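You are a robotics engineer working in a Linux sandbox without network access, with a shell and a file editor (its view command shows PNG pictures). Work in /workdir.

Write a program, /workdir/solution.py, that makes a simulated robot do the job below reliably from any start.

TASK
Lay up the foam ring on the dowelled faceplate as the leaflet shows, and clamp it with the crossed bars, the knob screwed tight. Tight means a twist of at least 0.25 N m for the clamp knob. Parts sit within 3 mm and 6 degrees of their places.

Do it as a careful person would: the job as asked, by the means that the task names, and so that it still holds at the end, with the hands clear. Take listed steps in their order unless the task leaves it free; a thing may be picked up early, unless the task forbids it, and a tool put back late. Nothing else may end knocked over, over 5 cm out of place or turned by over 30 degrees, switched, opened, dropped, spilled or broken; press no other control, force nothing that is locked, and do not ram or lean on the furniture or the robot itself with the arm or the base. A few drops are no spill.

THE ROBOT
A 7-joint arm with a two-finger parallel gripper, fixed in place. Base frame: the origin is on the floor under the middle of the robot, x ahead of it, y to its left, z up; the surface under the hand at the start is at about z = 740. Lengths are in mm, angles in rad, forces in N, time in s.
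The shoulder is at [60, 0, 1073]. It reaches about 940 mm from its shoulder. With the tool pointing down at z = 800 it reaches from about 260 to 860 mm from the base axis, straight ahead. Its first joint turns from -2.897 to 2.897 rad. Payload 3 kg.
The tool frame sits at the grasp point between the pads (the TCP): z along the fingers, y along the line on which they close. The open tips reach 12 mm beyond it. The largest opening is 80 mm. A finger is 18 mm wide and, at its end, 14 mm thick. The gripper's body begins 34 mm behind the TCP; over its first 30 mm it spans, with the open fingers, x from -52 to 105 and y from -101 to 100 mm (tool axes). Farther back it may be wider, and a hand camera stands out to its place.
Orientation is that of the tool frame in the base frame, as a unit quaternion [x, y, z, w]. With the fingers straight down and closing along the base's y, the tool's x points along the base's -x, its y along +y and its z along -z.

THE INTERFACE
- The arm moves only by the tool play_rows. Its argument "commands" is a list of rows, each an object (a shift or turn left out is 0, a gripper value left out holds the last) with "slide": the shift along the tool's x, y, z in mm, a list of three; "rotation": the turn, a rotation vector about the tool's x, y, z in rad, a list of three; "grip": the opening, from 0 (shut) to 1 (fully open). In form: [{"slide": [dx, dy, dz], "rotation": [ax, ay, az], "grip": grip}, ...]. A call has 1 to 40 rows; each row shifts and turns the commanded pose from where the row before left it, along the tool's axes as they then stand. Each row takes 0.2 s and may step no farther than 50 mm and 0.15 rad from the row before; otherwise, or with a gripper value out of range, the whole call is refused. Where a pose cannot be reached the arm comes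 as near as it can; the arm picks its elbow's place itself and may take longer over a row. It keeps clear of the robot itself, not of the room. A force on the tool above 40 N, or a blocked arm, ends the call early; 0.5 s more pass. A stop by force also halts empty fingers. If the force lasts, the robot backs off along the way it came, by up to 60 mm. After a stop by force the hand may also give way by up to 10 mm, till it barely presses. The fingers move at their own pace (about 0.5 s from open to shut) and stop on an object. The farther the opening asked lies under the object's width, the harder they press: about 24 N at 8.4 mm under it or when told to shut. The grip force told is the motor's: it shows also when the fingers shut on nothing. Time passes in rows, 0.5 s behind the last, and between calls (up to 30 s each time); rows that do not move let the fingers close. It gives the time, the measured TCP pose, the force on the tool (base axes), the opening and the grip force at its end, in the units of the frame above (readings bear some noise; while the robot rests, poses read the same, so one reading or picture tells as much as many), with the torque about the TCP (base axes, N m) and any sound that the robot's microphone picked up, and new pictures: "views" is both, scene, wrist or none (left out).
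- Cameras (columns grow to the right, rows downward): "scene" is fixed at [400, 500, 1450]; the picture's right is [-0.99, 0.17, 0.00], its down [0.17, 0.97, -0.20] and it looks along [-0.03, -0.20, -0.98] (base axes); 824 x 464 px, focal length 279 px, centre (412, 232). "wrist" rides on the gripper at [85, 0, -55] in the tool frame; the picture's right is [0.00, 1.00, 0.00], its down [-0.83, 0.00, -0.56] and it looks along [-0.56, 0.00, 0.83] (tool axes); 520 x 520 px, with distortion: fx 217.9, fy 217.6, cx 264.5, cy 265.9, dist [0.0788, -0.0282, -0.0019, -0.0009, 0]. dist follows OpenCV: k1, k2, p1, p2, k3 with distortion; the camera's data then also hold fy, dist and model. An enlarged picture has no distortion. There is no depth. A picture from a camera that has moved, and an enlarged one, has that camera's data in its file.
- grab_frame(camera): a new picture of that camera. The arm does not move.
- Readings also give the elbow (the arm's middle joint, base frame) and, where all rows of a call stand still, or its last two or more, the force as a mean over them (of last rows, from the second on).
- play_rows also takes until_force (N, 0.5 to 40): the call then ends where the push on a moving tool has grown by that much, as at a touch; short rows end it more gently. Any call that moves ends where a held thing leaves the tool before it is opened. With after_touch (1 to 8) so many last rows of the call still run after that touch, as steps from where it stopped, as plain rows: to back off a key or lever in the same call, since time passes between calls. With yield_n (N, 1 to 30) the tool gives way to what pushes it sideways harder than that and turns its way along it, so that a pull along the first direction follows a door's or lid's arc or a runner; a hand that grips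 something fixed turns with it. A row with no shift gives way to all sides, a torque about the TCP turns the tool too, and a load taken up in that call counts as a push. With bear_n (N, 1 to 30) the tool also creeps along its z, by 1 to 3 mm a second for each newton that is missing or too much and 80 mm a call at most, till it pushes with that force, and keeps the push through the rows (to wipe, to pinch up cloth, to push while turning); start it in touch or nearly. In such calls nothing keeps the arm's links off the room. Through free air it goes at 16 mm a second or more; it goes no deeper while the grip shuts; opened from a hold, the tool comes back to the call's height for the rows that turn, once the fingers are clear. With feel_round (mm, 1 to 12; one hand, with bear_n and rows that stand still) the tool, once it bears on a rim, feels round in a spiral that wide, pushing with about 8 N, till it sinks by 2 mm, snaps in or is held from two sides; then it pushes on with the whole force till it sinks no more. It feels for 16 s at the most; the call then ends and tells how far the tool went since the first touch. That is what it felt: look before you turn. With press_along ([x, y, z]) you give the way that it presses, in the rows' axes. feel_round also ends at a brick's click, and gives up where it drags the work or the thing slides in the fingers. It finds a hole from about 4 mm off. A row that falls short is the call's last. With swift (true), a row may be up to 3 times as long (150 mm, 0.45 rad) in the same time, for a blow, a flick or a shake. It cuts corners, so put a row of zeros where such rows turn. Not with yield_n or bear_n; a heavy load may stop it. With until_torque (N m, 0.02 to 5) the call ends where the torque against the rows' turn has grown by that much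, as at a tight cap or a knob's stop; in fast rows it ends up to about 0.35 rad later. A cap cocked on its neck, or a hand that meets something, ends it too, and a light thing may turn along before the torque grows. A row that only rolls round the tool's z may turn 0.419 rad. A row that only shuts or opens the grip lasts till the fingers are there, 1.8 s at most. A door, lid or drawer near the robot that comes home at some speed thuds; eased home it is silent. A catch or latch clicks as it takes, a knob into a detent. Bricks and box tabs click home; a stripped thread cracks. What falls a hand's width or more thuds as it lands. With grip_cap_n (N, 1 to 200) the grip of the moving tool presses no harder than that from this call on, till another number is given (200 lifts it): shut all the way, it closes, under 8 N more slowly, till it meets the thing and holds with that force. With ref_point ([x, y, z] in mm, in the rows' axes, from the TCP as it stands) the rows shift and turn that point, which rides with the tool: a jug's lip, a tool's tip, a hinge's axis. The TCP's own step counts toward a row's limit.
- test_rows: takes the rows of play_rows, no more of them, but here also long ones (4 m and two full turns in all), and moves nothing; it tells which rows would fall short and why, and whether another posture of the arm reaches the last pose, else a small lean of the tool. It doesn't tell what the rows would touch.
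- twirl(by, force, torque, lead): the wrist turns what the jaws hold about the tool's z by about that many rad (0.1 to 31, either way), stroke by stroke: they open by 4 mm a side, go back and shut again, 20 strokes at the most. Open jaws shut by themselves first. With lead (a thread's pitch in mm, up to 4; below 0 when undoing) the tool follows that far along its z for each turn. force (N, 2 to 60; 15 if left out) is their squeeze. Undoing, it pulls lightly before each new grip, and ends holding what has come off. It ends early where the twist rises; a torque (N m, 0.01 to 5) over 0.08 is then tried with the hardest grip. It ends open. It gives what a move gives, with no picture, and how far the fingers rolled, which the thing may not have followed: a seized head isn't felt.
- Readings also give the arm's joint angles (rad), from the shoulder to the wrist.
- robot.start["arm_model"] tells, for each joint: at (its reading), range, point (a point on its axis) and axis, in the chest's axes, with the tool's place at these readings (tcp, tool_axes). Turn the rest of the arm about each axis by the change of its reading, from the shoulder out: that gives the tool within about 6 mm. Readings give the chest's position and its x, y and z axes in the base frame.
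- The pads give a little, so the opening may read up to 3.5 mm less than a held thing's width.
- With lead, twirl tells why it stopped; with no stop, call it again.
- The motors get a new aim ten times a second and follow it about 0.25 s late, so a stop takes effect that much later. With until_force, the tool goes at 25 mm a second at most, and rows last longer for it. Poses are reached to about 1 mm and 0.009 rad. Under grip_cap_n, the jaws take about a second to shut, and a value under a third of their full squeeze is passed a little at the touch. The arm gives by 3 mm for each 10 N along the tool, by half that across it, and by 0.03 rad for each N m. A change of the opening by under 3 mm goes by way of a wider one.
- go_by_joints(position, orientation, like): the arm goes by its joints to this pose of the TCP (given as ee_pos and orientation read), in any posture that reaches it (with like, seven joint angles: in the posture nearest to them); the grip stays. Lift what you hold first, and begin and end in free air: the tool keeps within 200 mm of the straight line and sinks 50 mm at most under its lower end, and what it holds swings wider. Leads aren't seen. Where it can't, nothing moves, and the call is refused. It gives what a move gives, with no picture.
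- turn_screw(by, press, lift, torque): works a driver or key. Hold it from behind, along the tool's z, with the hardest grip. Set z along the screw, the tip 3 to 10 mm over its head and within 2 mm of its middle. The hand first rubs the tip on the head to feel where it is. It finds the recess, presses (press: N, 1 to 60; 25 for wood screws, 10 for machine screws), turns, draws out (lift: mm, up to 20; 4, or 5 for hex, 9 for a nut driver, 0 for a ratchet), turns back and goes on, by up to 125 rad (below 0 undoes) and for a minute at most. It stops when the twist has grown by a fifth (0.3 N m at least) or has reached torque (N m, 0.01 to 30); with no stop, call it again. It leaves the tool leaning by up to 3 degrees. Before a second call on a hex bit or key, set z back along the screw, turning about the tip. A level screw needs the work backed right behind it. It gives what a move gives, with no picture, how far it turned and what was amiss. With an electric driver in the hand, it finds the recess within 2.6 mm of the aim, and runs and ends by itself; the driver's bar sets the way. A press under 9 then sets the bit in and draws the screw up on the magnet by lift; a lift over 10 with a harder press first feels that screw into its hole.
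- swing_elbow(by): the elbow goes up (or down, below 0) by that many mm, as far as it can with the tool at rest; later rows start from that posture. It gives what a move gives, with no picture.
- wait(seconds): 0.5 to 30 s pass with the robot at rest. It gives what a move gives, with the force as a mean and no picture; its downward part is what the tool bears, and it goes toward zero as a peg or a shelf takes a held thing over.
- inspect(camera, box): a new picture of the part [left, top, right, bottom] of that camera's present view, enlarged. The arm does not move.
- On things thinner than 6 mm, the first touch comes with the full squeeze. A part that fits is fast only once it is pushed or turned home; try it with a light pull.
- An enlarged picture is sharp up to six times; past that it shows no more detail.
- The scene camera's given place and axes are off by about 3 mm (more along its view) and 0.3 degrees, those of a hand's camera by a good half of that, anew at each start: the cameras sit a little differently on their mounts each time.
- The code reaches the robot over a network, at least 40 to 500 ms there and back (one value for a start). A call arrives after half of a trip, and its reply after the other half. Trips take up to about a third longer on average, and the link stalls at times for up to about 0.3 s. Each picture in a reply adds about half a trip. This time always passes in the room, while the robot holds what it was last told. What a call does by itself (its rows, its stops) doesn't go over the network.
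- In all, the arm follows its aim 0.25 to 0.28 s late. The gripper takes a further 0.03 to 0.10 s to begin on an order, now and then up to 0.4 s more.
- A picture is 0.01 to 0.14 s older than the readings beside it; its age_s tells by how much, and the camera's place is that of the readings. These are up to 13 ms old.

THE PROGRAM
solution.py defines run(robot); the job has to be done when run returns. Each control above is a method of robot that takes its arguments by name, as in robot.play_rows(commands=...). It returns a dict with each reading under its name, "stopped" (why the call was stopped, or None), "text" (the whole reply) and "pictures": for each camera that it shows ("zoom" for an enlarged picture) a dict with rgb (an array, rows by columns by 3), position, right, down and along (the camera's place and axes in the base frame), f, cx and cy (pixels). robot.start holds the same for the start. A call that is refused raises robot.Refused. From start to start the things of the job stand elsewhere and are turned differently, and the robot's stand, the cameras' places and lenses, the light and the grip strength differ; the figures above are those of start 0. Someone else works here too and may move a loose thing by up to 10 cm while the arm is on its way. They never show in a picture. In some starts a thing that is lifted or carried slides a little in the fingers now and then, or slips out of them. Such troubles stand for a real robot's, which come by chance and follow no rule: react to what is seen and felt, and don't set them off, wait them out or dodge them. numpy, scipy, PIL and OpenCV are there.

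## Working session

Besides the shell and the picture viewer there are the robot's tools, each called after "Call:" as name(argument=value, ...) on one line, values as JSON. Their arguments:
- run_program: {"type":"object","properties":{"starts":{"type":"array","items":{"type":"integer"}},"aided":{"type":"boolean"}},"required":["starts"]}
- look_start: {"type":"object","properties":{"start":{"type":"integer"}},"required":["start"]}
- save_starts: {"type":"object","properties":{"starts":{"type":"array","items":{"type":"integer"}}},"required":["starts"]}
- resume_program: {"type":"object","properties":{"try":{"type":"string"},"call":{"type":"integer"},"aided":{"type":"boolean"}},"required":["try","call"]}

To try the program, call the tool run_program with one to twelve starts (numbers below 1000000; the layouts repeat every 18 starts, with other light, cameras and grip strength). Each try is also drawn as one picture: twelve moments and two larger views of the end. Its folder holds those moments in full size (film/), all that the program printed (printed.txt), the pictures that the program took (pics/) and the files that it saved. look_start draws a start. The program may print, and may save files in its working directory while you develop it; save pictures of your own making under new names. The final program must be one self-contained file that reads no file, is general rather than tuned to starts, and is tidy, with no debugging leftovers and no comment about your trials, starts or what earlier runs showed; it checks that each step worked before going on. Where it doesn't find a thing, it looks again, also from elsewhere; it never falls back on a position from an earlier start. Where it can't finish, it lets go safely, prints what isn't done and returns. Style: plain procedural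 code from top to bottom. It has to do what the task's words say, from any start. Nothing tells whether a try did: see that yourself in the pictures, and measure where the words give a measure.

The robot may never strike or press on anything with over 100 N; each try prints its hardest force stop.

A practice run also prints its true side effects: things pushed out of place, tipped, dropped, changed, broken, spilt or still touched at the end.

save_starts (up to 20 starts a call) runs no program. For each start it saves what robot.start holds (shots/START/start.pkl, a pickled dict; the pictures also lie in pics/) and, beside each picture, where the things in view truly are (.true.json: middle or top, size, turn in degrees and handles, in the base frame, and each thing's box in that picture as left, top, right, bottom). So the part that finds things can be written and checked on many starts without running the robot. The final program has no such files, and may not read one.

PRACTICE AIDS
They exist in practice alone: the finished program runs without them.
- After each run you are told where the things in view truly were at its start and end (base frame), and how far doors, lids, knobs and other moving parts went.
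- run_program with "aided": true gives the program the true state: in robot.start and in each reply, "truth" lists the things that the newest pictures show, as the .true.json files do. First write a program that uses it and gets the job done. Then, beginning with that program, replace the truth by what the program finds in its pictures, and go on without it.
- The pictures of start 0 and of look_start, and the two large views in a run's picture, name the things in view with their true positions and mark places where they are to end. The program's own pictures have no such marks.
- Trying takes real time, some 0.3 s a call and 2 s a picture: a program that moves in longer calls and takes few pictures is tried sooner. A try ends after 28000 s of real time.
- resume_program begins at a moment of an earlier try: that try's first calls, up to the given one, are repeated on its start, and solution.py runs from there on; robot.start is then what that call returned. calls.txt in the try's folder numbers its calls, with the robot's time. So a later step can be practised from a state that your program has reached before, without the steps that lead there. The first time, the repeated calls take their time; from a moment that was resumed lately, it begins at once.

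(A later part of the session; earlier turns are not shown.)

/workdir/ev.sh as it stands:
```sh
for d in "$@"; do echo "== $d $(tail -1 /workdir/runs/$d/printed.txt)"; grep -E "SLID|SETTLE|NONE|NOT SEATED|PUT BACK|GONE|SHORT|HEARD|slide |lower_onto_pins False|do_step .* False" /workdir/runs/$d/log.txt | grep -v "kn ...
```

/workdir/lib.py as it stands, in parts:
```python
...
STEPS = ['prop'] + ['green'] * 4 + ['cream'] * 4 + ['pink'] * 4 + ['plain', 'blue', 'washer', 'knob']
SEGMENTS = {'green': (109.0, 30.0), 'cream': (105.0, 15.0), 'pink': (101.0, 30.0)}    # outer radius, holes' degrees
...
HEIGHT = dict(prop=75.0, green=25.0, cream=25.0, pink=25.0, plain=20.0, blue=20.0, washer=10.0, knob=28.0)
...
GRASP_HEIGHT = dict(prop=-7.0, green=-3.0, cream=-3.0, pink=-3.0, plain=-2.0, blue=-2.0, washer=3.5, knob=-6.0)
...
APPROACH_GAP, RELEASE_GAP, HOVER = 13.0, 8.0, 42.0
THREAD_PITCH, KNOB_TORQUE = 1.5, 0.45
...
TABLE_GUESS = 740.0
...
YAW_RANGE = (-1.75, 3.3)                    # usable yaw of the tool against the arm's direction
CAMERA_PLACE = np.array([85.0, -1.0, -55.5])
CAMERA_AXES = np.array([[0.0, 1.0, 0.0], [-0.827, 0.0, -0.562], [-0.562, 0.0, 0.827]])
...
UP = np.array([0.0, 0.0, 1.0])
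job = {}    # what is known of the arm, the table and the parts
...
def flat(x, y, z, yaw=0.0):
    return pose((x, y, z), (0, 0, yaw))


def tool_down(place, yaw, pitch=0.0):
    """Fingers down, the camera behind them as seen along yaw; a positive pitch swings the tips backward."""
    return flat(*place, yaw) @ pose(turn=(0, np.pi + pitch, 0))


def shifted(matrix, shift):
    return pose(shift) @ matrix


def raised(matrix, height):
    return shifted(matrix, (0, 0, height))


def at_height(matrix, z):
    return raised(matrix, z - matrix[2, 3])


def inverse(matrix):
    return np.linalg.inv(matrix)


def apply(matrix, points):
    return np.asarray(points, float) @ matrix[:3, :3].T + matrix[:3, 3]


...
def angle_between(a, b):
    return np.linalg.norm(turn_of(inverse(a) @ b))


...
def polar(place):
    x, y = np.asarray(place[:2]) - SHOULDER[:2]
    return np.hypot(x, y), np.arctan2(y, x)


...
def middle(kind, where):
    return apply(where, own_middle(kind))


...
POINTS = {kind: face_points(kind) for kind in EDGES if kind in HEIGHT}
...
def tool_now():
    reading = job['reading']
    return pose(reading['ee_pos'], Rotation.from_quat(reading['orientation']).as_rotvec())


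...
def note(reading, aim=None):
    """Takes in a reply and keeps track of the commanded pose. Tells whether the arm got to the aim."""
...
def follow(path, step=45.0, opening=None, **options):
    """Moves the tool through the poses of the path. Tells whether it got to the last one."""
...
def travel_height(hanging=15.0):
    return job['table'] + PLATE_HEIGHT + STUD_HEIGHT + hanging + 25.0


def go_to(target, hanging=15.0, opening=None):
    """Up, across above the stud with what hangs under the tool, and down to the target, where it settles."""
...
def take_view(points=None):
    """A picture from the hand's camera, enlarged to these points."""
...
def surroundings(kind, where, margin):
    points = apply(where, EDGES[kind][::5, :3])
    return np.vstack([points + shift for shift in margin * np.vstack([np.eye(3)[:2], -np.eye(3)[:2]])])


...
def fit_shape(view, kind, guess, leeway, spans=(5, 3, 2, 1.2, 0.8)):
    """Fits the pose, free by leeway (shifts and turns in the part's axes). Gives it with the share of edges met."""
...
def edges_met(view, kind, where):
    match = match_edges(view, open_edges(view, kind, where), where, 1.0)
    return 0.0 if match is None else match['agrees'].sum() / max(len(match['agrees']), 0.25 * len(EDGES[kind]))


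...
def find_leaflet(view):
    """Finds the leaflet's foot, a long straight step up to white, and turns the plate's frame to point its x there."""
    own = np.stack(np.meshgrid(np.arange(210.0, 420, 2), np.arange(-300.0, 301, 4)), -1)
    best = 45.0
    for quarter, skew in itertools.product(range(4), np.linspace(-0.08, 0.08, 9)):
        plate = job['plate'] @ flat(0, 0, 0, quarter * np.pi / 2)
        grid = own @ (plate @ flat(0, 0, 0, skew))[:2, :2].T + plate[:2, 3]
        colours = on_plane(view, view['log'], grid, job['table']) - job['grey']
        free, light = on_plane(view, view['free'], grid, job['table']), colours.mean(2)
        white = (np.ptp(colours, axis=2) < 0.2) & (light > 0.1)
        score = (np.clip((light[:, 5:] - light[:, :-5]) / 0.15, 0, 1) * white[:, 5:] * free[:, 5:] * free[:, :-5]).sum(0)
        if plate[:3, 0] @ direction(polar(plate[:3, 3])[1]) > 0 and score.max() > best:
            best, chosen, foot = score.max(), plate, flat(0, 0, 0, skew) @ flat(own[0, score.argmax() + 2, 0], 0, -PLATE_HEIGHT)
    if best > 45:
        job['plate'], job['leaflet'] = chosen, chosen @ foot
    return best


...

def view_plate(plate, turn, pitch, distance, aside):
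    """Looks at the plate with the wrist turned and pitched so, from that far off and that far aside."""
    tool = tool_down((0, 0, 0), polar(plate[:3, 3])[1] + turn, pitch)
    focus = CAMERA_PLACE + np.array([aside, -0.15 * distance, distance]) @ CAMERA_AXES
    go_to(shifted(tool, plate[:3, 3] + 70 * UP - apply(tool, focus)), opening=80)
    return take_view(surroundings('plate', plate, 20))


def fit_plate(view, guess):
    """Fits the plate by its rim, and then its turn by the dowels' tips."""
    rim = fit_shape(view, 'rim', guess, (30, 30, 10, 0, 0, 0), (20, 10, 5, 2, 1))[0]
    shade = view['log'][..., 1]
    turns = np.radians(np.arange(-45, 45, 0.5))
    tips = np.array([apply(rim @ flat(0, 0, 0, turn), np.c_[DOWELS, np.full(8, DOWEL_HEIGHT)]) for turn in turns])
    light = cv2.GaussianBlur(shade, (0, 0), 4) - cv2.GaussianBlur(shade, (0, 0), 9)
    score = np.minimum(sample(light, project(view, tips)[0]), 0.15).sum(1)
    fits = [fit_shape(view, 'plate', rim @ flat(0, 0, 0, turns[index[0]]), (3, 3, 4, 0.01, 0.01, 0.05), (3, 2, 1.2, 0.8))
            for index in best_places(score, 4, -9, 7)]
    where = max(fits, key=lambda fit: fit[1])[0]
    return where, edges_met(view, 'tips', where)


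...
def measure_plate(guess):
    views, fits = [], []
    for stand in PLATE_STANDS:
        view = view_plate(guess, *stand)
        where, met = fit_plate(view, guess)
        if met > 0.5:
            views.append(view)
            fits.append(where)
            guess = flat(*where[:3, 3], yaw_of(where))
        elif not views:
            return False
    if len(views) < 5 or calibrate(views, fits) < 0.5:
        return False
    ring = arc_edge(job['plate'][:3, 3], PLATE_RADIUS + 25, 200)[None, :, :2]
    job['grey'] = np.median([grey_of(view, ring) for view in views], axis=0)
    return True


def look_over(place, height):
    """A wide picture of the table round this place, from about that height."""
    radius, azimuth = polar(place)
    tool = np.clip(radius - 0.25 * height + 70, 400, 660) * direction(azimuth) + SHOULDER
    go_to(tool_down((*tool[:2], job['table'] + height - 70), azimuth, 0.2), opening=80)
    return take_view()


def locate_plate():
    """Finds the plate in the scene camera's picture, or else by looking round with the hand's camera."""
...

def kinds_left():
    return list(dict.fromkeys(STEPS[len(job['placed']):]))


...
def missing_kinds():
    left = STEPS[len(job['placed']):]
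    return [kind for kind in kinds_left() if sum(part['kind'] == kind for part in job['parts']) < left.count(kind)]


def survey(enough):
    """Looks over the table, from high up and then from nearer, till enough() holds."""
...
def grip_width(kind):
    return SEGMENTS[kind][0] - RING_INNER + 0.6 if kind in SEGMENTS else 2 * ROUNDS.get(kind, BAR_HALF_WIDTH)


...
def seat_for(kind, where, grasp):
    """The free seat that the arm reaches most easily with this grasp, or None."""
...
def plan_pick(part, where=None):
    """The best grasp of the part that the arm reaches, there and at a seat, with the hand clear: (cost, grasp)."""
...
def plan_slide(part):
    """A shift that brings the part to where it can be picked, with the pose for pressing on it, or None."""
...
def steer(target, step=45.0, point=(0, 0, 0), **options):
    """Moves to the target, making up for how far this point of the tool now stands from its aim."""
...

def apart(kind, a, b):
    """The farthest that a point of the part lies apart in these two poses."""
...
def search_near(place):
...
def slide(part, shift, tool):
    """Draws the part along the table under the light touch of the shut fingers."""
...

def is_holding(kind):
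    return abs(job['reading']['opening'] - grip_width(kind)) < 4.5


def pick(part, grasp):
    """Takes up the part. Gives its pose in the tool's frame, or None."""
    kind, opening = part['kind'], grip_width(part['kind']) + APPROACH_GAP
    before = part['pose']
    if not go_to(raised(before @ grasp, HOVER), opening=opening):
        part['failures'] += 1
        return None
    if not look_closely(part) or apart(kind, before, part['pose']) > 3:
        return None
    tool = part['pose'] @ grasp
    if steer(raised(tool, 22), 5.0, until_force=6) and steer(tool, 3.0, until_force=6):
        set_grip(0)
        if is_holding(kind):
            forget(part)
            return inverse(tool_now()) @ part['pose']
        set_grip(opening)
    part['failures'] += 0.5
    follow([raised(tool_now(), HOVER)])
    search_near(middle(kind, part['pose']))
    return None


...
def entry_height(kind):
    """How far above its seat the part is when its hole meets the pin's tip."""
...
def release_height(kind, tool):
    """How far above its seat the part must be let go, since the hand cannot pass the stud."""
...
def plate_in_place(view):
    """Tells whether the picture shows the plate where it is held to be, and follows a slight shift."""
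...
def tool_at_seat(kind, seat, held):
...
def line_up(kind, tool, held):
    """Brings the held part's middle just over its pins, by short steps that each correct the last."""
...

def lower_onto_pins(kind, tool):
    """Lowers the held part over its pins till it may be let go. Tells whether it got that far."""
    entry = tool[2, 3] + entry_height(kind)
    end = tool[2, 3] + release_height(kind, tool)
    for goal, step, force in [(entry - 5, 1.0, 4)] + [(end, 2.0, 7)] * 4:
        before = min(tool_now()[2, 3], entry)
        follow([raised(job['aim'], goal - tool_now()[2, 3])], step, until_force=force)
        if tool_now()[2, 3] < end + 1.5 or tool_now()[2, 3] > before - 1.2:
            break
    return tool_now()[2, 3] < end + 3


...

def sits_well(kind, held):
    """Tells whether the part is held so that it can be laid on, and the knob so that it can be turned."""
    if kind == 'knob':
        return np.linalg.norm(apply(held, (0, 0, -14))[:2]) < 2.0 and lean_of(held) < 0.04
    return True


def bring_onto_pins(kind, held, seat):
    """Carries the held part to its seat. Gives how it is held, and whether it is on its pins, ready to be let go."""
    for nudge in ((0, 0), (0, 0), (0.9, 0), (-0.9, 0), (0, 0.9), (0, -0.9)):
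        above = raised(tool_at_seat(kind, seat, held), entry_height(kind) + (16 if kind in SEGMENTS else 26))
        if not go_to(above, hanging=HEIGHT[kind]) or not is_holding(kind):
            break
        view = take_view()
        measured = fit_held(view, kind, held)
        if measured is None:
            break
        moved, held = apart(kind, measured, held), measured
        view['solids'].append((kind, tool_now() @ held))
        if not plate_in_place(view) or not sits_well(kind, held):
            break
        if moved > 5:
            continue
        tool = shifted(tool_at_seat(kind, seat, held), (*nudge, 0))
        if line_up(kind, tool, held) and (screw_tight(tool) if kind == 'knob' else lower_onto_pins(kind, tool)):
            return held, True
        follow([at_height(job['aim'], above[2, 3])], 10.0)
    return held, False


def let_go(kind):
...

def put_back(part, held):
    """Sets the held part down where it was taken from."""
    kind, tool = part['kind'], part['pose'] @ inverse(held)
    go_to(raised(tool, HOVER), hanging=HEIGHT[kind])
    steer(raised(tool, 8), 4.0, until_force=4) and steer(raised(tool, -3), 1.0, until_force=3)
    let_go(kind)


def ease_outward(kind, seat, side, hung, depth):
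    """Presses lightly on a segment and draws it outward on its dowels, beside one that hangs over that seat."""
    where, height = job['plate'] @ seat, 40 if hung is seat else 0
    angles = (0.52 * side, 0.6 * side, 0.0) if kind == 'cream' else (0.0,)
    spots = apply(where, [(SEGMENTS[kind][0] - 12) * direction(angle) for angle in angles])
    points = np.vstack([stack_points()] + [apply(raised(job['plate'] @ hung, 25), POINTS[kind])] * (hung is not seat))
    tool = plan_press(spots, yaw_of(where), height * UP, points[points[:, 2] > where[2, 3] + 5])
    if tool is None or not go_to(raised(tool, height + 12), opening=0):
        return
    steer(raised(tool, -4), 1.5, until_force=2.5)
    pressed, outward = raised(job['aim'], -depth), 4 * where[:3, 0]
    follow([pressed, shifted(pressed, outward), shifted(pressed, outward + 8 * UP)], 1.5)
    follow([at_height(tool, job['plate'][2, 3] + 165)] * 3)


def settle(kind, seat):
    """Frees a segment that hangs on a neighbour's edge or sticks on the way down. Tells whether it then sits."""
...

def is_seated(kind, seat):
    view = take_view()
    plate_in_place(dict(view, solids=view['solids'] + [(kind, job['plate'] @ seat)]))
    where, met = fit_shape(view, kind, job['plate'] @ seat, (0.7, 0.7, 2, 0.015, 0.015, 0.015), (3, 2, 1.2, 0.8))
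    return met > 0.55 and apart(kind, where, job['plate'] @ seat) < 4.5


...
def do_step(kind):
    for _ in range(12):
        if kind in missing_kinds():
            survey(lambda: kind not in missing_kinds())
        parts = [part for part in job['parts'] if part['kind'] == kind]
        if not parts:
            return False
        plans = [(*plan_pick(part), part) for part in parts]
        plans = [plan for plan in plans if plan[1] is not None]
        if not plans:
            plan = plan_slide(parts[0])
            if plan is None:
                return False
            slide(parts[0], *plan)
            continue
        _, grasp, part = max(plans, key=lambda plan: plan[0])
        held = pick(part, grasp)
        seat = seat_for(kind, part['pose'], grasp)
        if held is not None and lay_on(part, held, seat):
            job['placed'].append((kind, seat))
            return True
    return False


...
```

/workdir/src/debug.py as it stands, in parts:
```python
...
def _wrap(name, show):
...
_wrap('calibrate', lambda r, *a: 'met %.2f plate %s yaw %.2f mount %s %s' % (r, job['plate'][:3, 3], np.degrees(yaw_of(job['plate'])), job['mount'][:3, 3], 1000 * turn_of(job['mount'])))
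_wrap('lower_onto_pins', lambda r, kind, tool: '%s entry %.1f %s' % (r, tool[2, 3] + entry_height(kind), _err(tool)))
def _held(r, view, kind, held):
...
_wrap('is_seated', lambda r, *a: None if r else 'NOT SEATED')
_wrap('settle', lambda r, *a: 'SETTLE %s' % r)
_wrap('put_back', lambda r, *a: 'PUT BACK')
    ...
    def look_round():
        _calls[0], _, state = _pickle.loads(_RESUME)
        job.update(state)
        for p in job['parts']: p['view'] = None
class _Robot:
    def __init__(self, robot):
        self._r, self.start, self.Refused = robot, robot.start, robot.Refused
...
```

View /workdir/start0/pics/000_scene.png

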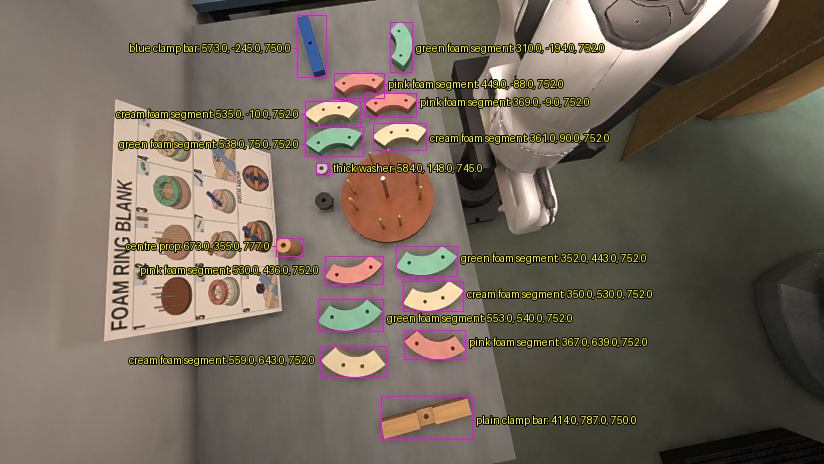

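```bash
cd /workdir; cp -r src src_bak1; python3 - <<'EOF'
import re
p='src/f_act.py'; s=open(p).read()

old=s[s.index('def lower_onto_pins'):s.index('def sits_well')]
new='''def lower_onto_pins(kind, tool, outward):
    """Lowers the held part over its pins, drawing it outward by that much. Tells whether it may now be let go."""
    entry = tool[2, 3] + entry_height(kind)
    end = tool[2, 3] + release_height(kind, tool)
    for goal, step, force, shift in [(entry - 5, 1.0, 4, 0), (end, 2.0, 7, outward)] + [(end, 2.0, 7, 0)] * 3:
        before = min(tool_now()[2, 3], entry)
        follow([shifted(job['aim'], (goal - tool_now()[2, 3]) * UP + shift)], step, until_force=force)
        if tool_now()[2, 3] < end + 1.5 or tool_now()[2, 3] > before - 1.2:
            break
    return tool_now()[2, 3] < end + 3


def set_on_thread(tool):
    follow([raised(job['aim'], -14)], 1.0, until_force=3)
    return tool_now()[2, 3] < tool[2, 3] + entry_height('knob') - 2


def turn_knob():
    """Turns the knob down its thread. Tells whether the twist rose to the torque asked for."""
    for _ in range(6):
        reply = job['robot'].twirl(by=25, force=15, torque=KNOB_TORQUE, lead=THREAD_PITCH)
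        note(reply)
        if reply['stopped']:
            return 'torque' in reply['stopped']
    return False


def screw_tight(seat):
    """Screws the knob down, taking a new grip if need be. Tells whether it is tight and stands on the washer."""
    for _ in range(3):
        tight = turn_knob()
        let_go('knob')
        if tight and is_seated('knob', seat):
            return True
        view = take_view(surroundings('knob', job['plate'] @ seat, 30))
        fits = [fit_shape(view, 'knob', raised(job['plate'] @ seat, z), (1, 1, 3, 0, 0, 0)) for z in range(0, 17, 4)]
        where, met = max(fits, key=lambda fit: fit[1])
        tool = tool_down(where[:3, 3] + GRASP_HEIGHT['knob'] * UP, polar(where[:3, 3])[1] + np.mean(YAW_RANGE))
        if met < 0.55 or not go_to(raised(tool, HOVER), opening=grip_width('knob') + APPROACH_GAP) or not descend(tool):
            return False
    return False


'''
s=s.replace(old,new)

s=s.replace('''def is_holding(kind):''','''def descend(tool):
    return steer(raised(tool, 22), 5.0, until_force=6) and steer(tool, 3.0, until_force=6)


def is_holding(kind):''')
s=s.replace('''    tool = part['pose'] @ grasp
    if steer(raised(tool, 22), 5.0, until_force=6) and steer(tool, 3.0, until_force=6):
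''','''    if descend(part['pose'] @ grasp):
''')
s=s.replace('''        tool = shifted(tool_at_seat(kind, seat, held), (*nudge, 0))
        if line_up(kind, tool, held) and (screw_tight(tool) if kind == 'knob' else lower_onto_pins(kind, tool)):
            return held, True
''','''        outward = (job['plate'] @ seat)[:3, 0] * (kind in SEGMENTS)
        tool = shifted(tool_at_seat(kind, seat, held), 0.2 * outward + (*nudge, 0))
        if line_up(kind, tool, held):
            if set_on_thread(tool) if kind == 'knob' else lower_onto_pins(kind, tool, 0.8 * outward):
                return held, True
''')

old=s[s.index('def is_seated'):]
new='''def seen_on_seat(kind, seat):
    view = take_view()
    plate_in_place(dict(view, solids=view['solids'] + [(kind, job['plate'] @ seat)]))
    where, met = fit_shape(view, kind, job['plate'] @ seat, (0.7, 0.7, 2, 0.015, 0.015, 0.015), (3, 2, 1.2, 0.8))
    return met > 0.55 and apart(kind, where, job['plate'] @ seat) < 3.5


def is_seated(kind, seat):
    """Tells whether the part is seen on its seat, from where the hand is or else from above the plate."""
    if seen_on_seat(kind, seat):
        return True
    go_to(plate_stand(job['plate'], 0.0, 0.3, 215, 0), opening=80)
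    return seen_on_seat(kind, seat)


def finish_seating(kind, seat):
    """Leaves the part that is on its pins in its final place. Tells whether that worked."""
    if kind == 'knob':
        return screw_tight(seat)
    let_go(kind)
    return is_seated(kind, seat) or kind in SEGMENTS and settle(kind, seat)


def fetch(kind):
    """Takes up a part of this kind, after sliding one free if need be. Gives (part, its seat, how it is held)."""
    for _ in range(10):
        if kind in missing_kinds():
            survey(lambda: kind not in missing_kinds())
        parts = [part for part in job['parts'] if part['kind'] == kind]
        plans = [plan for plan in ((*plan_pick(part), part) for part in parts) if plan[1] is not None]
        if plans:
            _, grasp, part = min(plans, key=lambda plan: plan[0] if kind not in SEGMENTS else -plan[0])
            held = pick(part, grasp)
            if held is not None:
                return part, seat_for(kind, part['pose'], grasp), held
        elif not any(slide_free(part) for part in parts):
            break
    return None, None, None


def do_step(kind):
    """Lays one part of this kind on the plate. Tells whether it sits there."""
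    for _ in range(5):
        part, seat, held = fetch(kind)
        if part is None:
            return False
        job['carried'] = (part, held)
        held, on_pins = bring_onto_pins(kind, held, seat)
        if on_pins:
            job['carried'] = None
            if not finish_seating(kind, seat):
                return False
            job['placed'].append((kind, seat))
            return True
        place = tool_now()[:3, 3]
        put_back(part, held)
        if not follow_plate():
            return False
        search_near(place)
        search_near(middle(kind, part['pose']))
    return False


def look_round():
    """Finds the plate, the leaflet and the parts. Tells whether the work can begin."""
    if not locate_plate():
        return False
    survey(lambda: job['leaflet'] is not None and not missing_kinds())
    points = [apply(part['pose'], POINTS[part['kind']]) for part in job['parts']]
    points.append(apply(job['plate'], POINTS['plate']))
    job['stretch'] = cv2.convexHull(np.vstack(points)[:, :2].astype(np.float32))
    return job['leaflet'] is not None


def run(robot):
    job.update(robot=robot, table=TABLE_GUESS, mount=np.eye(4), leaflet=None, parts=[], placed=[], carried=None)
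    note(robot.start)
    try:
        if look_round():
            while steps_left() and do_step(steps_left()[0]):
                pass
    except robot.Refused as refusal:
        print('A call was refused:', refusal)
        if job['carried']:
            put_back(*job['carried'])
    follow([at_height(job['aim'], max(job['aim'][2, 3], travel_height(60)))])
    print('Not done: ' + ', '.join(steps_left()) if steps_left() else 'The ring is laid up and clamped tight.')
'''
s=s.replace(old,new)
s=s.replace("min(plans, key=lambda plan: plan[0] if kind not in SEGMENTS else -plan[0])","max(plans, key=lambda plan: plan[0])")

old=s[s.index('def put_back'):s.index('def ease_outward')]
new='''def put_back(part, held):
    """Sets the part down where it was taken from, if it is still in the fingers."""
    kind, tool = part['kind'], part['pose'] @ inverse(held)
    job['carried'] = None
    if is_holding(kind):
        go_to(raised(tool, HOVER), hanging=HEIGHT[kind])
        if steer(raised(tool, 8), 4.0, until_force=4):
            steer(raised(tool, -3), 1.0, until_force=3)
        let_go(kind)


'''
s=s.replace(old,new)

s=s.replace('''def descend(tool):''','''def slide_free(part):
    """Slides the part toward where it can be picked. Tells whether there was a way to try."""
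    plan = plan_slide(part)
    if plan is not None:
        slide(part, *plan)
    return plan is not None


def descend(tool):''')
open(p,'w').write(s)

p='src/d_plate.py'; s=open(p).read()
old=s[s.index('def view_plate'):s.index('def fit_plate')]
new='''def plate_stand(plate, turn, pitch, distance, aside):
    """The pose for looking at the plate with the wrist turned and pitched so, from that far off and that far aside."""
    tool = tool_down((0, 0, 0), polar(plate[:3, 3])[1] + turn, pitch)
    focus = CAMERA_PLACE + np.array([aside, -0.15 * distance, distance]) @ CAMERA_AXES
    return shifted(tool, plate[:3, 3] + 70 * UP - apply(tool, focus))


'''
s=s.replace(old,new)
s=s.replace('''        view = view_plate(guess, *stand)
''','''        go_to(plate_stand(guess, *stand), opening=80)
        view = take_view(surroundings('plate', guess, 20))
''')
s=s.replace('''def kinds_left():
    return list(dict.fromkeys(STEPS[len(job['placed']):]))
''','''def follow_plate():
    """Looks whether the plate is where it was, and measures it anew if not. Tells whether its place is known."""
    before = job['plate']
    view = look_over(before[:3, 3], 330)
    if edges_met(view, 'plate', before) > 0.5:
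        return True
    fits = [fit_shape(view, 'rim', shifted(before, (x, y, 0)), (30, 30, 0, 0, 0, 0), (20, 10, 5, 2, 1))
            for x, y in itertools.product(range(-120, 121, 20), repeat=2)]
    if not measure_plate(max(fits, key=lambda fit: fit[1])[0]):
        return False
    turned = [job['plate'] @ flat(0, 0, 0, quarter * np.pi / 2) for quarter in range(4)]
    job['plate'] = min(turned, key=lambda plate: angle_between(plate, before))
    return True


def steps_left():
    return STEPS[len(job['placed']):]


def kinds_left():
    return list(dict.fromkeys(steps_left()))
''')
s=s.replace('''    left = STEPS[len(job['placed']):]
    return [kind for kind in kinds_left() if sum(part['kind'] == kind for part in job['parts']) < left.count(kind)]''',
'''    found = [part['kind'] for part in job['parts']]
    return [kind for kind in kinds_left() if found.count(kind) < steps_left().count(kind)]''')
open(p,'w').write(s)

p='src/c_vision.py'; s=open(p).read()
s=s.replace('''chosen, chosen @ foot
    return best
''','''chosen, chosen @ foot
''')
open(p,'w').write(s)

p='src/debug.py'; s=open(p).read()
s=s.replace("lambda r, kind, tool: '%s entry","lambda r, kind, tool, o: '%s entry")
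s=s.replace("""        for p in job['parts']: p['view'] = None
class""","""        for p in job['parts']: p['view'] = None
        return True
class""")
s=s.replace("_wrap('settle',","_wrap('seen_on_seat', lambda r, *a: None if r else 'UNSEEN')\n_wrap('settle',")
open(p,'w').write(s)
EOF
sed -i 's/SLID|SETTLE/SLID|UNSEEN|SETTLE/' ev.sh
sh mk.sh; python3 -c "import solution"; python3 -m pyflakes lib.py 2>&1 | head
```

```text
python3.13: No module named pyflakes
```

Call:
run_program(starts=[1,2,3,5,6,7])

```text
start 1: the program ran to its end; ended at 806 s after 382 calls; force stops 0; side effects: none; picture: runs/021_start1/film.png
truly, at the start (base frame, mm): green foam segment middle [172.0, 521.0, 752.0], turned 57.0 degrees; green foam segment middle [265.0, 745.0, 752.0], turned 41.0 degrees; green foam segment middle [573.0, 154.0, 752.0], turned -138.0 degrees; green foam segment middle [581.0, 401.0, 752.0], turned -136.0 degrees; cream foam segment middle [120.0, 608.0, 752.0], turned 44.0 degrees; cream foam segment middle [148.0, 790.0, 752.0], turned -112.0 degrees; cream foam segment middle [445.0, 279.0, 752.0], turned -144.0 degrees; cream foam segment middle [684.0, 342.0, 752.0], turned 74.0 degrees; pink foam segment middle [27.0, 639.0, 752.0], turned 50.0 degrees; pink foam segment middle [323.0, 658.0, 752.0], turned 48.0 degrees; pink foam segment middle [495.0, 198.0, 752.0], turned -135.0 degrees; pink foam segment middle [797.0, 113.0, 752.0], turned 43.0 degrees; centre prop middle [494.0, 632.0, 777.0], turned 64.0 degrees; plain clamp bar middle [-75.0, 762.0, 750.0], turned -71.0 degrees; blue clamp bar middle [682.0, 152.0, 750.0], turned 45.0 degrees; thick washer middle [449.0, 581.0, 745.0], turned -96.0 degrees
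truly, at the end (base frame, mm): green foam segment middle [361.0, 368.0, 774.0], turned -180.0 degrees; green foam segment middle [284.0, 446.0, 774.0], turned 90.0 degrees; green foam segment middle [437.0, 446.0, 774.0], turned -90.0 degrees; green foam segment middle [361.0, 523.0, 774.0], turned 0.0 degrees; cream foam segment middle [413.0, 392.0, 799.0], turned -135.0 degrees; cream foam segment middle [308.0, 498.0, 799.0], turned 45.0 degrees; cream foam segment middle [307.0, 392.0, 799.0], turned 135.0 degrees; cream foam segment middle [414.0, 499.0, 799.0], turned -45.0 degrees; pink foam segment middle [287.0, 445.0, 824.0], turned 90.0 degrees; pink foam segment middle [360.0, 372.0, 824.0], turned -180.0 degrees; pink foam segment middle [434.0, 445.0, 824.0], turned -90.0 degrees; pink foam segment middle [361.0, 519.0, 824.0], turned 0.0 degrees; centre prop middle [361.0, 446.0, 799.0], turned 153.0 degrees; plain clamp bar middle [361.0, 445.0, 847.0], turned -45.0 degrees; blue clamp bar middle [361.0, 444.0, 847.0], turned 45.0 degrees; thick washer middle [361.0, 445.0, 862.0], turned 129.0 degrees
The ring is laid up and clamped tight.
cpu 31 views 65 placed 17

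start 2: the program ran to its end; ended at 1171 s after 549 calls; force stops 0; side effects: none; picture: runs/021_start2/film.png
truly, at the start (base frame, mm): green foam segment middle [598.0, 43.0, 752.0], turned -47.0 degrees; green foam segment middle [800.0, -58.0, 752.0], turned -46.0 degrees; green foam segment middle [234.0, -383.0, 752.0], turned 134.0 degrees; green foam segment middle [454.0, -353.0, 752.0], turned 134.0 degrees; cream foam segment middle [655.0, 124.0, 752.0], turned -44.0 degrees; cream foam segment middle [846.0, 30.0, 752.0], turned 140.0 degrees; cream foam segment middle [340.0, -222.0, 752.0], turned 132.0 degrees; cream foam segment middle [397.0, -418.0, 752.0], turned 135.0 degrees; pink foam segment middle [884.0, 257.0, 752.0], turned 140.0 degrees; pink foam segment middle [729.0, -126.0, 752.0], turned -47.0 degrees; pink foam segment middle [277.0, -288.0, 752.0], turned 136.0 degrees; pink foam segment middle [341.0, -621.0, 752.0], turned 19.0 degrees; centre prop middle [671.0, -287.0, 777.0], turned -141.0 degrees; plain clamp bar middle [842.0, 139.0, 750.0], turned -44.0 degrees; blue clamp bar middle [110.0, -474.0, 750.0], turned 95.0 degrees; thick washer middle [486.0, -531.0, 745.0], turned 17.0 degrees
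truly, at the end (base frame, mm): green foam segment middle [516.0, -226.0, 774.0], turned -180.0 degrees; green foam segment middle [516.0, -71.0, 774.0], turned 0.0 degrees; green foam segment middle [593.0, -149.0, 774.0], turned -90.0 degrees; green foam segment middle [439.0, -149.0, 774.0], turned 89.0 degrees; cream foam segment middle [569.0, -96.0, 799.0], turned -45.0 degrees; cream foam segment middle [464.0, -96.0, 799.0], turned 45.0 degrees; cream foam segment middle [569.0, -201.0, 799.0], turned -135.0 degrees; cream foam segment middle [462.0, -202.0, 799.0], turned 134.0 degrees; pink foam segment middle [589.0, -148.0, 824.0], turned -90.0 degrees; pink foam segment middle [443.0, -149.0, 824.0], turned 90.0 degrees; pink foam segment middle [516.0, -222.0, 824.0], turned -180.0 degrees; pink foam segment middle [517.0, -76.0, 824.0], turned 0.0 degrees; centre prop middle [516.0, -148.0, 799.0], turned -95.0 degrees; plain clamp bar middle [516.0, -149.0, 847.0], turned -135.0 degrees; blue clamp bar middle [516.0, -149.0, 847.0], turned 135.0 degrees; thick washer middle [517.0, -148.0, 862.0], turned 107.0 degrees
The ring is laid up and clamped tight.
cpu 54 views 94 placed 17

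start 3: the program ran to its end; ended at 999 s after 464 calls; force stops 0; side effects: none; picture: runs/021_start3/film.png
truly, at the start (base frame, mm): green foam segment middle [295.0, 503.0, 752.0], turned -2.0 degrees; green foam segment middle [480.0, 577.0, 752.0], turned 1.0 degrees; green foam segment middle [393.0, -212.0, 752.0], turned 155.0 degrees; green foam segment middle [519.0, 126.0, 752.0], turned 178.0 degrees; cream foam segment middle [292.0, 618.0, 752.0], turned -19.0 degrees; cream foam segment middle [485.0, 662.0, 752.0], turned -2.0 degrees; cream foam segment middle [315.0, 136.0, 752.0], turned -174.0 degrees; cream foam segment middle [525.0, 35.0, 752.0], turned 0.0 degrees; pink foam segment middle [343.0, 819.0, 752.0], turned 2.0 degrees; pink foam segment middle [496.0, 487.0, 752.0], turned -5.0 degrees; pink foam segment middle [308.0, 17.0, 752.0], turned 158.0 degrees; pink foam segment middle [537.0, -50.0, 752.0], turned -174.0 degrees; centre prop middle [605.0, 492.0, 777.0], turned -3.0 degrees; plain clamp bar middle [473.0, 727.0, 750.0], turned -1.0 degrees; blue clamp bar middle [336.0, -113.0, 750.0], turned 0.0 degrees; thick washer middle [575.0, 381.0, 745.0], turned -171.0 degrees
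truly, at the end (base frame, mm): green foam segment middle [316.0, 256.0, 774.0], turned 135.0 degrees; green foam segment middle [424.0, 255.0, 774.0], turned -135.0 degrees; green foam segment middle [315.0, 365.0, 774.0], turned 45.0 degrees; green foam segment middle [425.0, 365.0, 774.0], turned -45.0 degrees; cream foam segment middle [445.0, 310.0, 799.0], turned -90.0 degrees; cream foam segment middle [295.0, 310.0, 799.0], turned 90.0 degrees; cream foam segment middle [370.0, 385.0, 799.0], turned 1.0 degrees; cream foam segment middle [370.0, 235.0, 799.0], turned 180.0 degrees; pink foam segment middle [422.0, 361.0, 824.0], turned -45.0 degrees; pink foam segment middle [318.0, 258.0, 824.0], turned 135.0 degrees; pink foam segment middle [318.0, 361.0, 824.0], turned 45.0 degrees; pink foam segment middle [422.0, 258.0, 824.0], turned -135.0 degrees; centre prop middle [370.0, 309.0, 799.0], turned 87.0 degrees; plain clamp bar middle [370.0, 310.0, 847.0], turned -90.0 degrees; blue clamp bar middle [371.0, 310.0, 847.0], turned 0.0 degrees; thick washer middle [370.0, 309.0, 862.0], turned -81.0 degrees
The ring is laid up and clamped tight.
cpu 39 views 76 placed 17

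start 5: the program ran to its end; ended at 319 s after 94 calls; force stops 0; side effects: none; picture: runs/021_start5/film.png
truly, at the start (base frame, mm): green foam segment middle [413.0, 376.0, 752.0], turned 0.0 degrees; green foam segment middle [594.0, 497.0, 752.0], turned 0.0 degrees; green foam segment middle [479.0, -168.0, 752.0], turned 15.0 degrees; green foam segment middle [591.0, 24.0, 752.0], turned 180.0 degrees; cream foam segment middle [402.0, 491.0, 752.0], turned -174.0 degrees; cream foam segment middle [653.0, 588.0, 752.0], turned 6.0 degrees; cream foam segment middle [395.0, 29.0, 752.0], turned 179.0 degrees; cream foam segment middle [588.0, -65.0, 752.0], turned 177.0 degrees; pink foam segment middle [460.0, 727.0, 752.0], turned -161.0 degrees; pink foam segment middle [582.0, 401.0, 752.0], turned -3.0 degrees; pink foam segment middle [415.0, -59.0, 752.0], turned 175.0 degrees; pink foam segment middle [755.0, -73.0, 752.0], turned 17.0 degrees; centre prop middle [703.0, 213.0, 777.0], turned 162.0 degrees; plain clamp bar middle [419.0, 633.0, 750.0], turned 4.0 degrees; blue clamp bar middle [528.0, -285.0, 750.0], turned 163.0 degrees; thick washer middle [711.0, 105.0, 745.0], turned -112.0 degrees
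truly, at the end (base frame, mm): green foam segment middle [413.0, 376.0, 752.0], turned 0.0 degrees; green foam segment middle [594.0, 497.0, 752.0], turned 0.0 degrees; green foam segment middle [479.0, -168.0, 752.0], turned 15.0 degrees; green foam segment middle [591.0, 24.0, 752.0], turned 180.0 degrees; cream foam segment middle [402.0, 491.0, 752.0], turned -174.0 degrees; cream foam segment middle [653.0, 588.0, 752.0], turned 6.0 degrees; cream foam segment middle [395.0, 29.0, 752.0], turned 179.0 degrees; cream foam segment middle [588.0, -65.0, 752.0], turned 177.0 degrees; pink foam segment middle [460.0, 727.0, 752.0], turned -161.0 degrees; pink foam segment middle [582.0, 401.0, 752.0], turned -3.0 degrees; pink foam segment middle [415.0, -59.0, 752.0], turned 175.0 degrees; pink foam segment middle [755.0, -73.0, 752.0], turned 17.0 degrees; centre prop middle [470.0, 209.0, 799.0], turned -108.0 degrees; plain clamp bar middle [419.0, 633.0, 750.0], turned 4.0 degrees; blue clamp bar middle [528.0, -285.0, 750.0], turned 163.0 degrees; thick washer middle [711.0, 105.0, 745.0], turned -112.0 degrees
Not done: prop, green, green, green, green, cream, cream, cream, cream, pink, pink, pink, pink, plain, blue, washer, knob
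cpu 81 views 39 placed 0

start 6: the program ran to its end; ended at 1140 s after 518 calls; force stops 0; side effects: none; picture: runs/021_start6/film.png
truly, at the start (base frame, mm): green foam segment middle [525.0, 28.0, 752.0], turned -54.0 degrees; green foam segment middle [889.0, 152.0, 752.0], turned 162.0 degrees; green foam segment middle [200.0, -440.0, 752.0], turned -41.0 degrees; green foam segment middle [409.0, -384.0, 752.0], turned 133.0 degrees; cream foam segment middle [587.0, 92.0, 752.0], turned -43.0 degrees; cream foam segment middle [693.0, -22.0, 752.0], turned -138.0 degrees; cream foam segment middle [248.0, -217.0, 752.0], turned 150.0 degrees; cream foam segment middle [322.0, -424.0, 752.0], turned 143.0 degrees; pink foam segment middle [647.0, 148.0, 752.0], turned -45.0 degrees; pink foam segment middle [730.0, -131.0, 752.0], turned -150.0 degrees; pink foam segment middle [95.0, -304.0, 752.0], turned 41.0 degrees; pink foam segment middle [422.0, -581.0, 752.0], turned 54.0 degrees; centre prop middle [542.0, -306.0, 777.0], turned 137.0 degrees; plain clamp bar middle [771.0, 130.0, 750.0], turned -43.0 degrees; blue clamp bar middle [73.0, -511.0, 750.0], turned 169.0 degrees; thick washer middle [619.0, -242.0, 745.0], turned -20.0 degrees
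truly, at the end (base frame, mm): green foam segment middle [368.0, -148.0, 774.0], turned 90.0 degrees; green foam segment middle [446.0, -226.0, 774.0], turned -180.0 degrees; green foam segment middle [523.0, -148.0, 774.0], turned -90.0 degrees; green foam segment middle [445.0, -71.0, 774.0], turned 0.0 degrees; cream foam segment middle [393.0, -96.0, 799.0], turned 45.0 degrees; cream foam segment middle [393.0, -201.0, 799.0], turned 135.0 degrees; cream foam segment middle [499.0, -201.0, 799.0], turned -135.0 degrees; cream foam segment middle [499.0, -96.0, 799.0], turned -45.0 degrees; pink foam segment middle [445.0, -76.0, 824.0], turned 0.0 degrees; pink foam segment middle [446.0, -221.0, 824.0], turned -180.0 degrees; pink foam segment middle [373.0, -149.0, 824.0], turned 90.0 degrees; pink foam segment middle [422.0, -581.0, 752.0], turned 54.0 degrees; centre prop middle [445.0, -149.0, 799.0], turned 92.0 degrees; plain clamp bar middle [771.0, 130.0, 750.0], turned -43.0 degrees; blue clamp bar middle [73.0, -511.0, 750.0], turned 169.0 degrees; thick washer middle [619.0, -242.0, 745.0], turned -20.0 degrees
Not done: pink, plain, blue, washer, knob
cpu 171 views 134 placed 12

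start 7: the program ran to its end; ended at 1518 s after 716 calls; force stops 0; side effects: none; picture: runs/021_start7/film.png
truly, at the start (base frame, mm): green foam segment middle [326.0, 443.0, 752.0], turned 3.0 degrees; green foam segment middle [592.0, 545.0, 752.0], turned -16.0 degrees; green foam segment middle [363.0, -106.0, 752.0], turned 174.0 degrees; green foam segment middle [536.0, 78.0, 752.0], turned 173.0 degrees; cream foam segment middle [343.0, 530.0, 752.0], turned -1.0 degrees; cream foam segment middle [533.0, 694.0, 752.0], turned -10.0 degrees; cream foam segment middle [329.0, 77.0, 752.0], turned 180.0 degrees; cream foam segment middle [553.0, -12.0, 752.0], turned -177.0 degrees; pink foam segment middle [335.0, 643.0, 752.0], turned -30.0 degrees; pink foam segment middle [519.0, 440.0, 752.0], turned -7.0 degrees; pink foam segment middle [310.0, -9.0, 752.0], turned 2.0 degrees; pink foam segment middle [560.0, -134.0, 752.0], turned -160.0 degrees; centre prop middle [578.0, 233.0, 777.0], turned 5.0 degrees; plain clamp bar middle [360.0, 793.0, 750.0], turned -174.0 degrees; blue clamp bar middle [400.0, -248.0, 750.0], turned -10.0 degrees; thick washer middle [575.0, 299.0, 745.0], turned 86.0 degrees
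truly, at the end (base frame, mm): green foam segment middle [365.0, 206.0, 774.0], turned 135.0 degrees; green foam segment middle [366.0, 315.0, 774.0], turned 45.0 degrees; green foam segment middle [475.0, 315.0, 774.0], turned -45.0 degrees; green foam segment middle [475.0, 205.0, 774.0], turned -135.0 degrees; cream foam segment middle [346.0, 260.0, 799.0], turned 90.0 degrees; cream foam segment middle [420.0, 184.0, 799.0], turned -180.0 degrees; cream foam segment middle [495.0, 260.0, 799.0], turned -90.0 degrees; cream foam segment middle [420.0, 335.0, 799.0], turned 0.0 degrees; pink foam segment middle [472.0, 208.0, 824.0], turned -135.0 degrees; pink foam segment middle [368.0, 312.0, 824.0], turned 45.0 degrees; pink foam segment middle [368.0, 209.0, 824.0], turned 135.0 degrees; pink foam segment middle [472.0, 312.0, 824.0], turned -45.0 degrees; centre prop middle [420.0, 260.0, 799.0], turned -42.0 degrees; plain clamp bar middle [341.0, 771.0, 750.0], turned -165.0 degrees; blue clamp bar middle [400.0, -248.0, 750.0], turned -10.0 degrees; thick washer middle [575.0, 299.0, 745.0], turned 86.0 degrees
Not done: plain, blue, washer, knob
cpu 110 views 125 placed 13
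```

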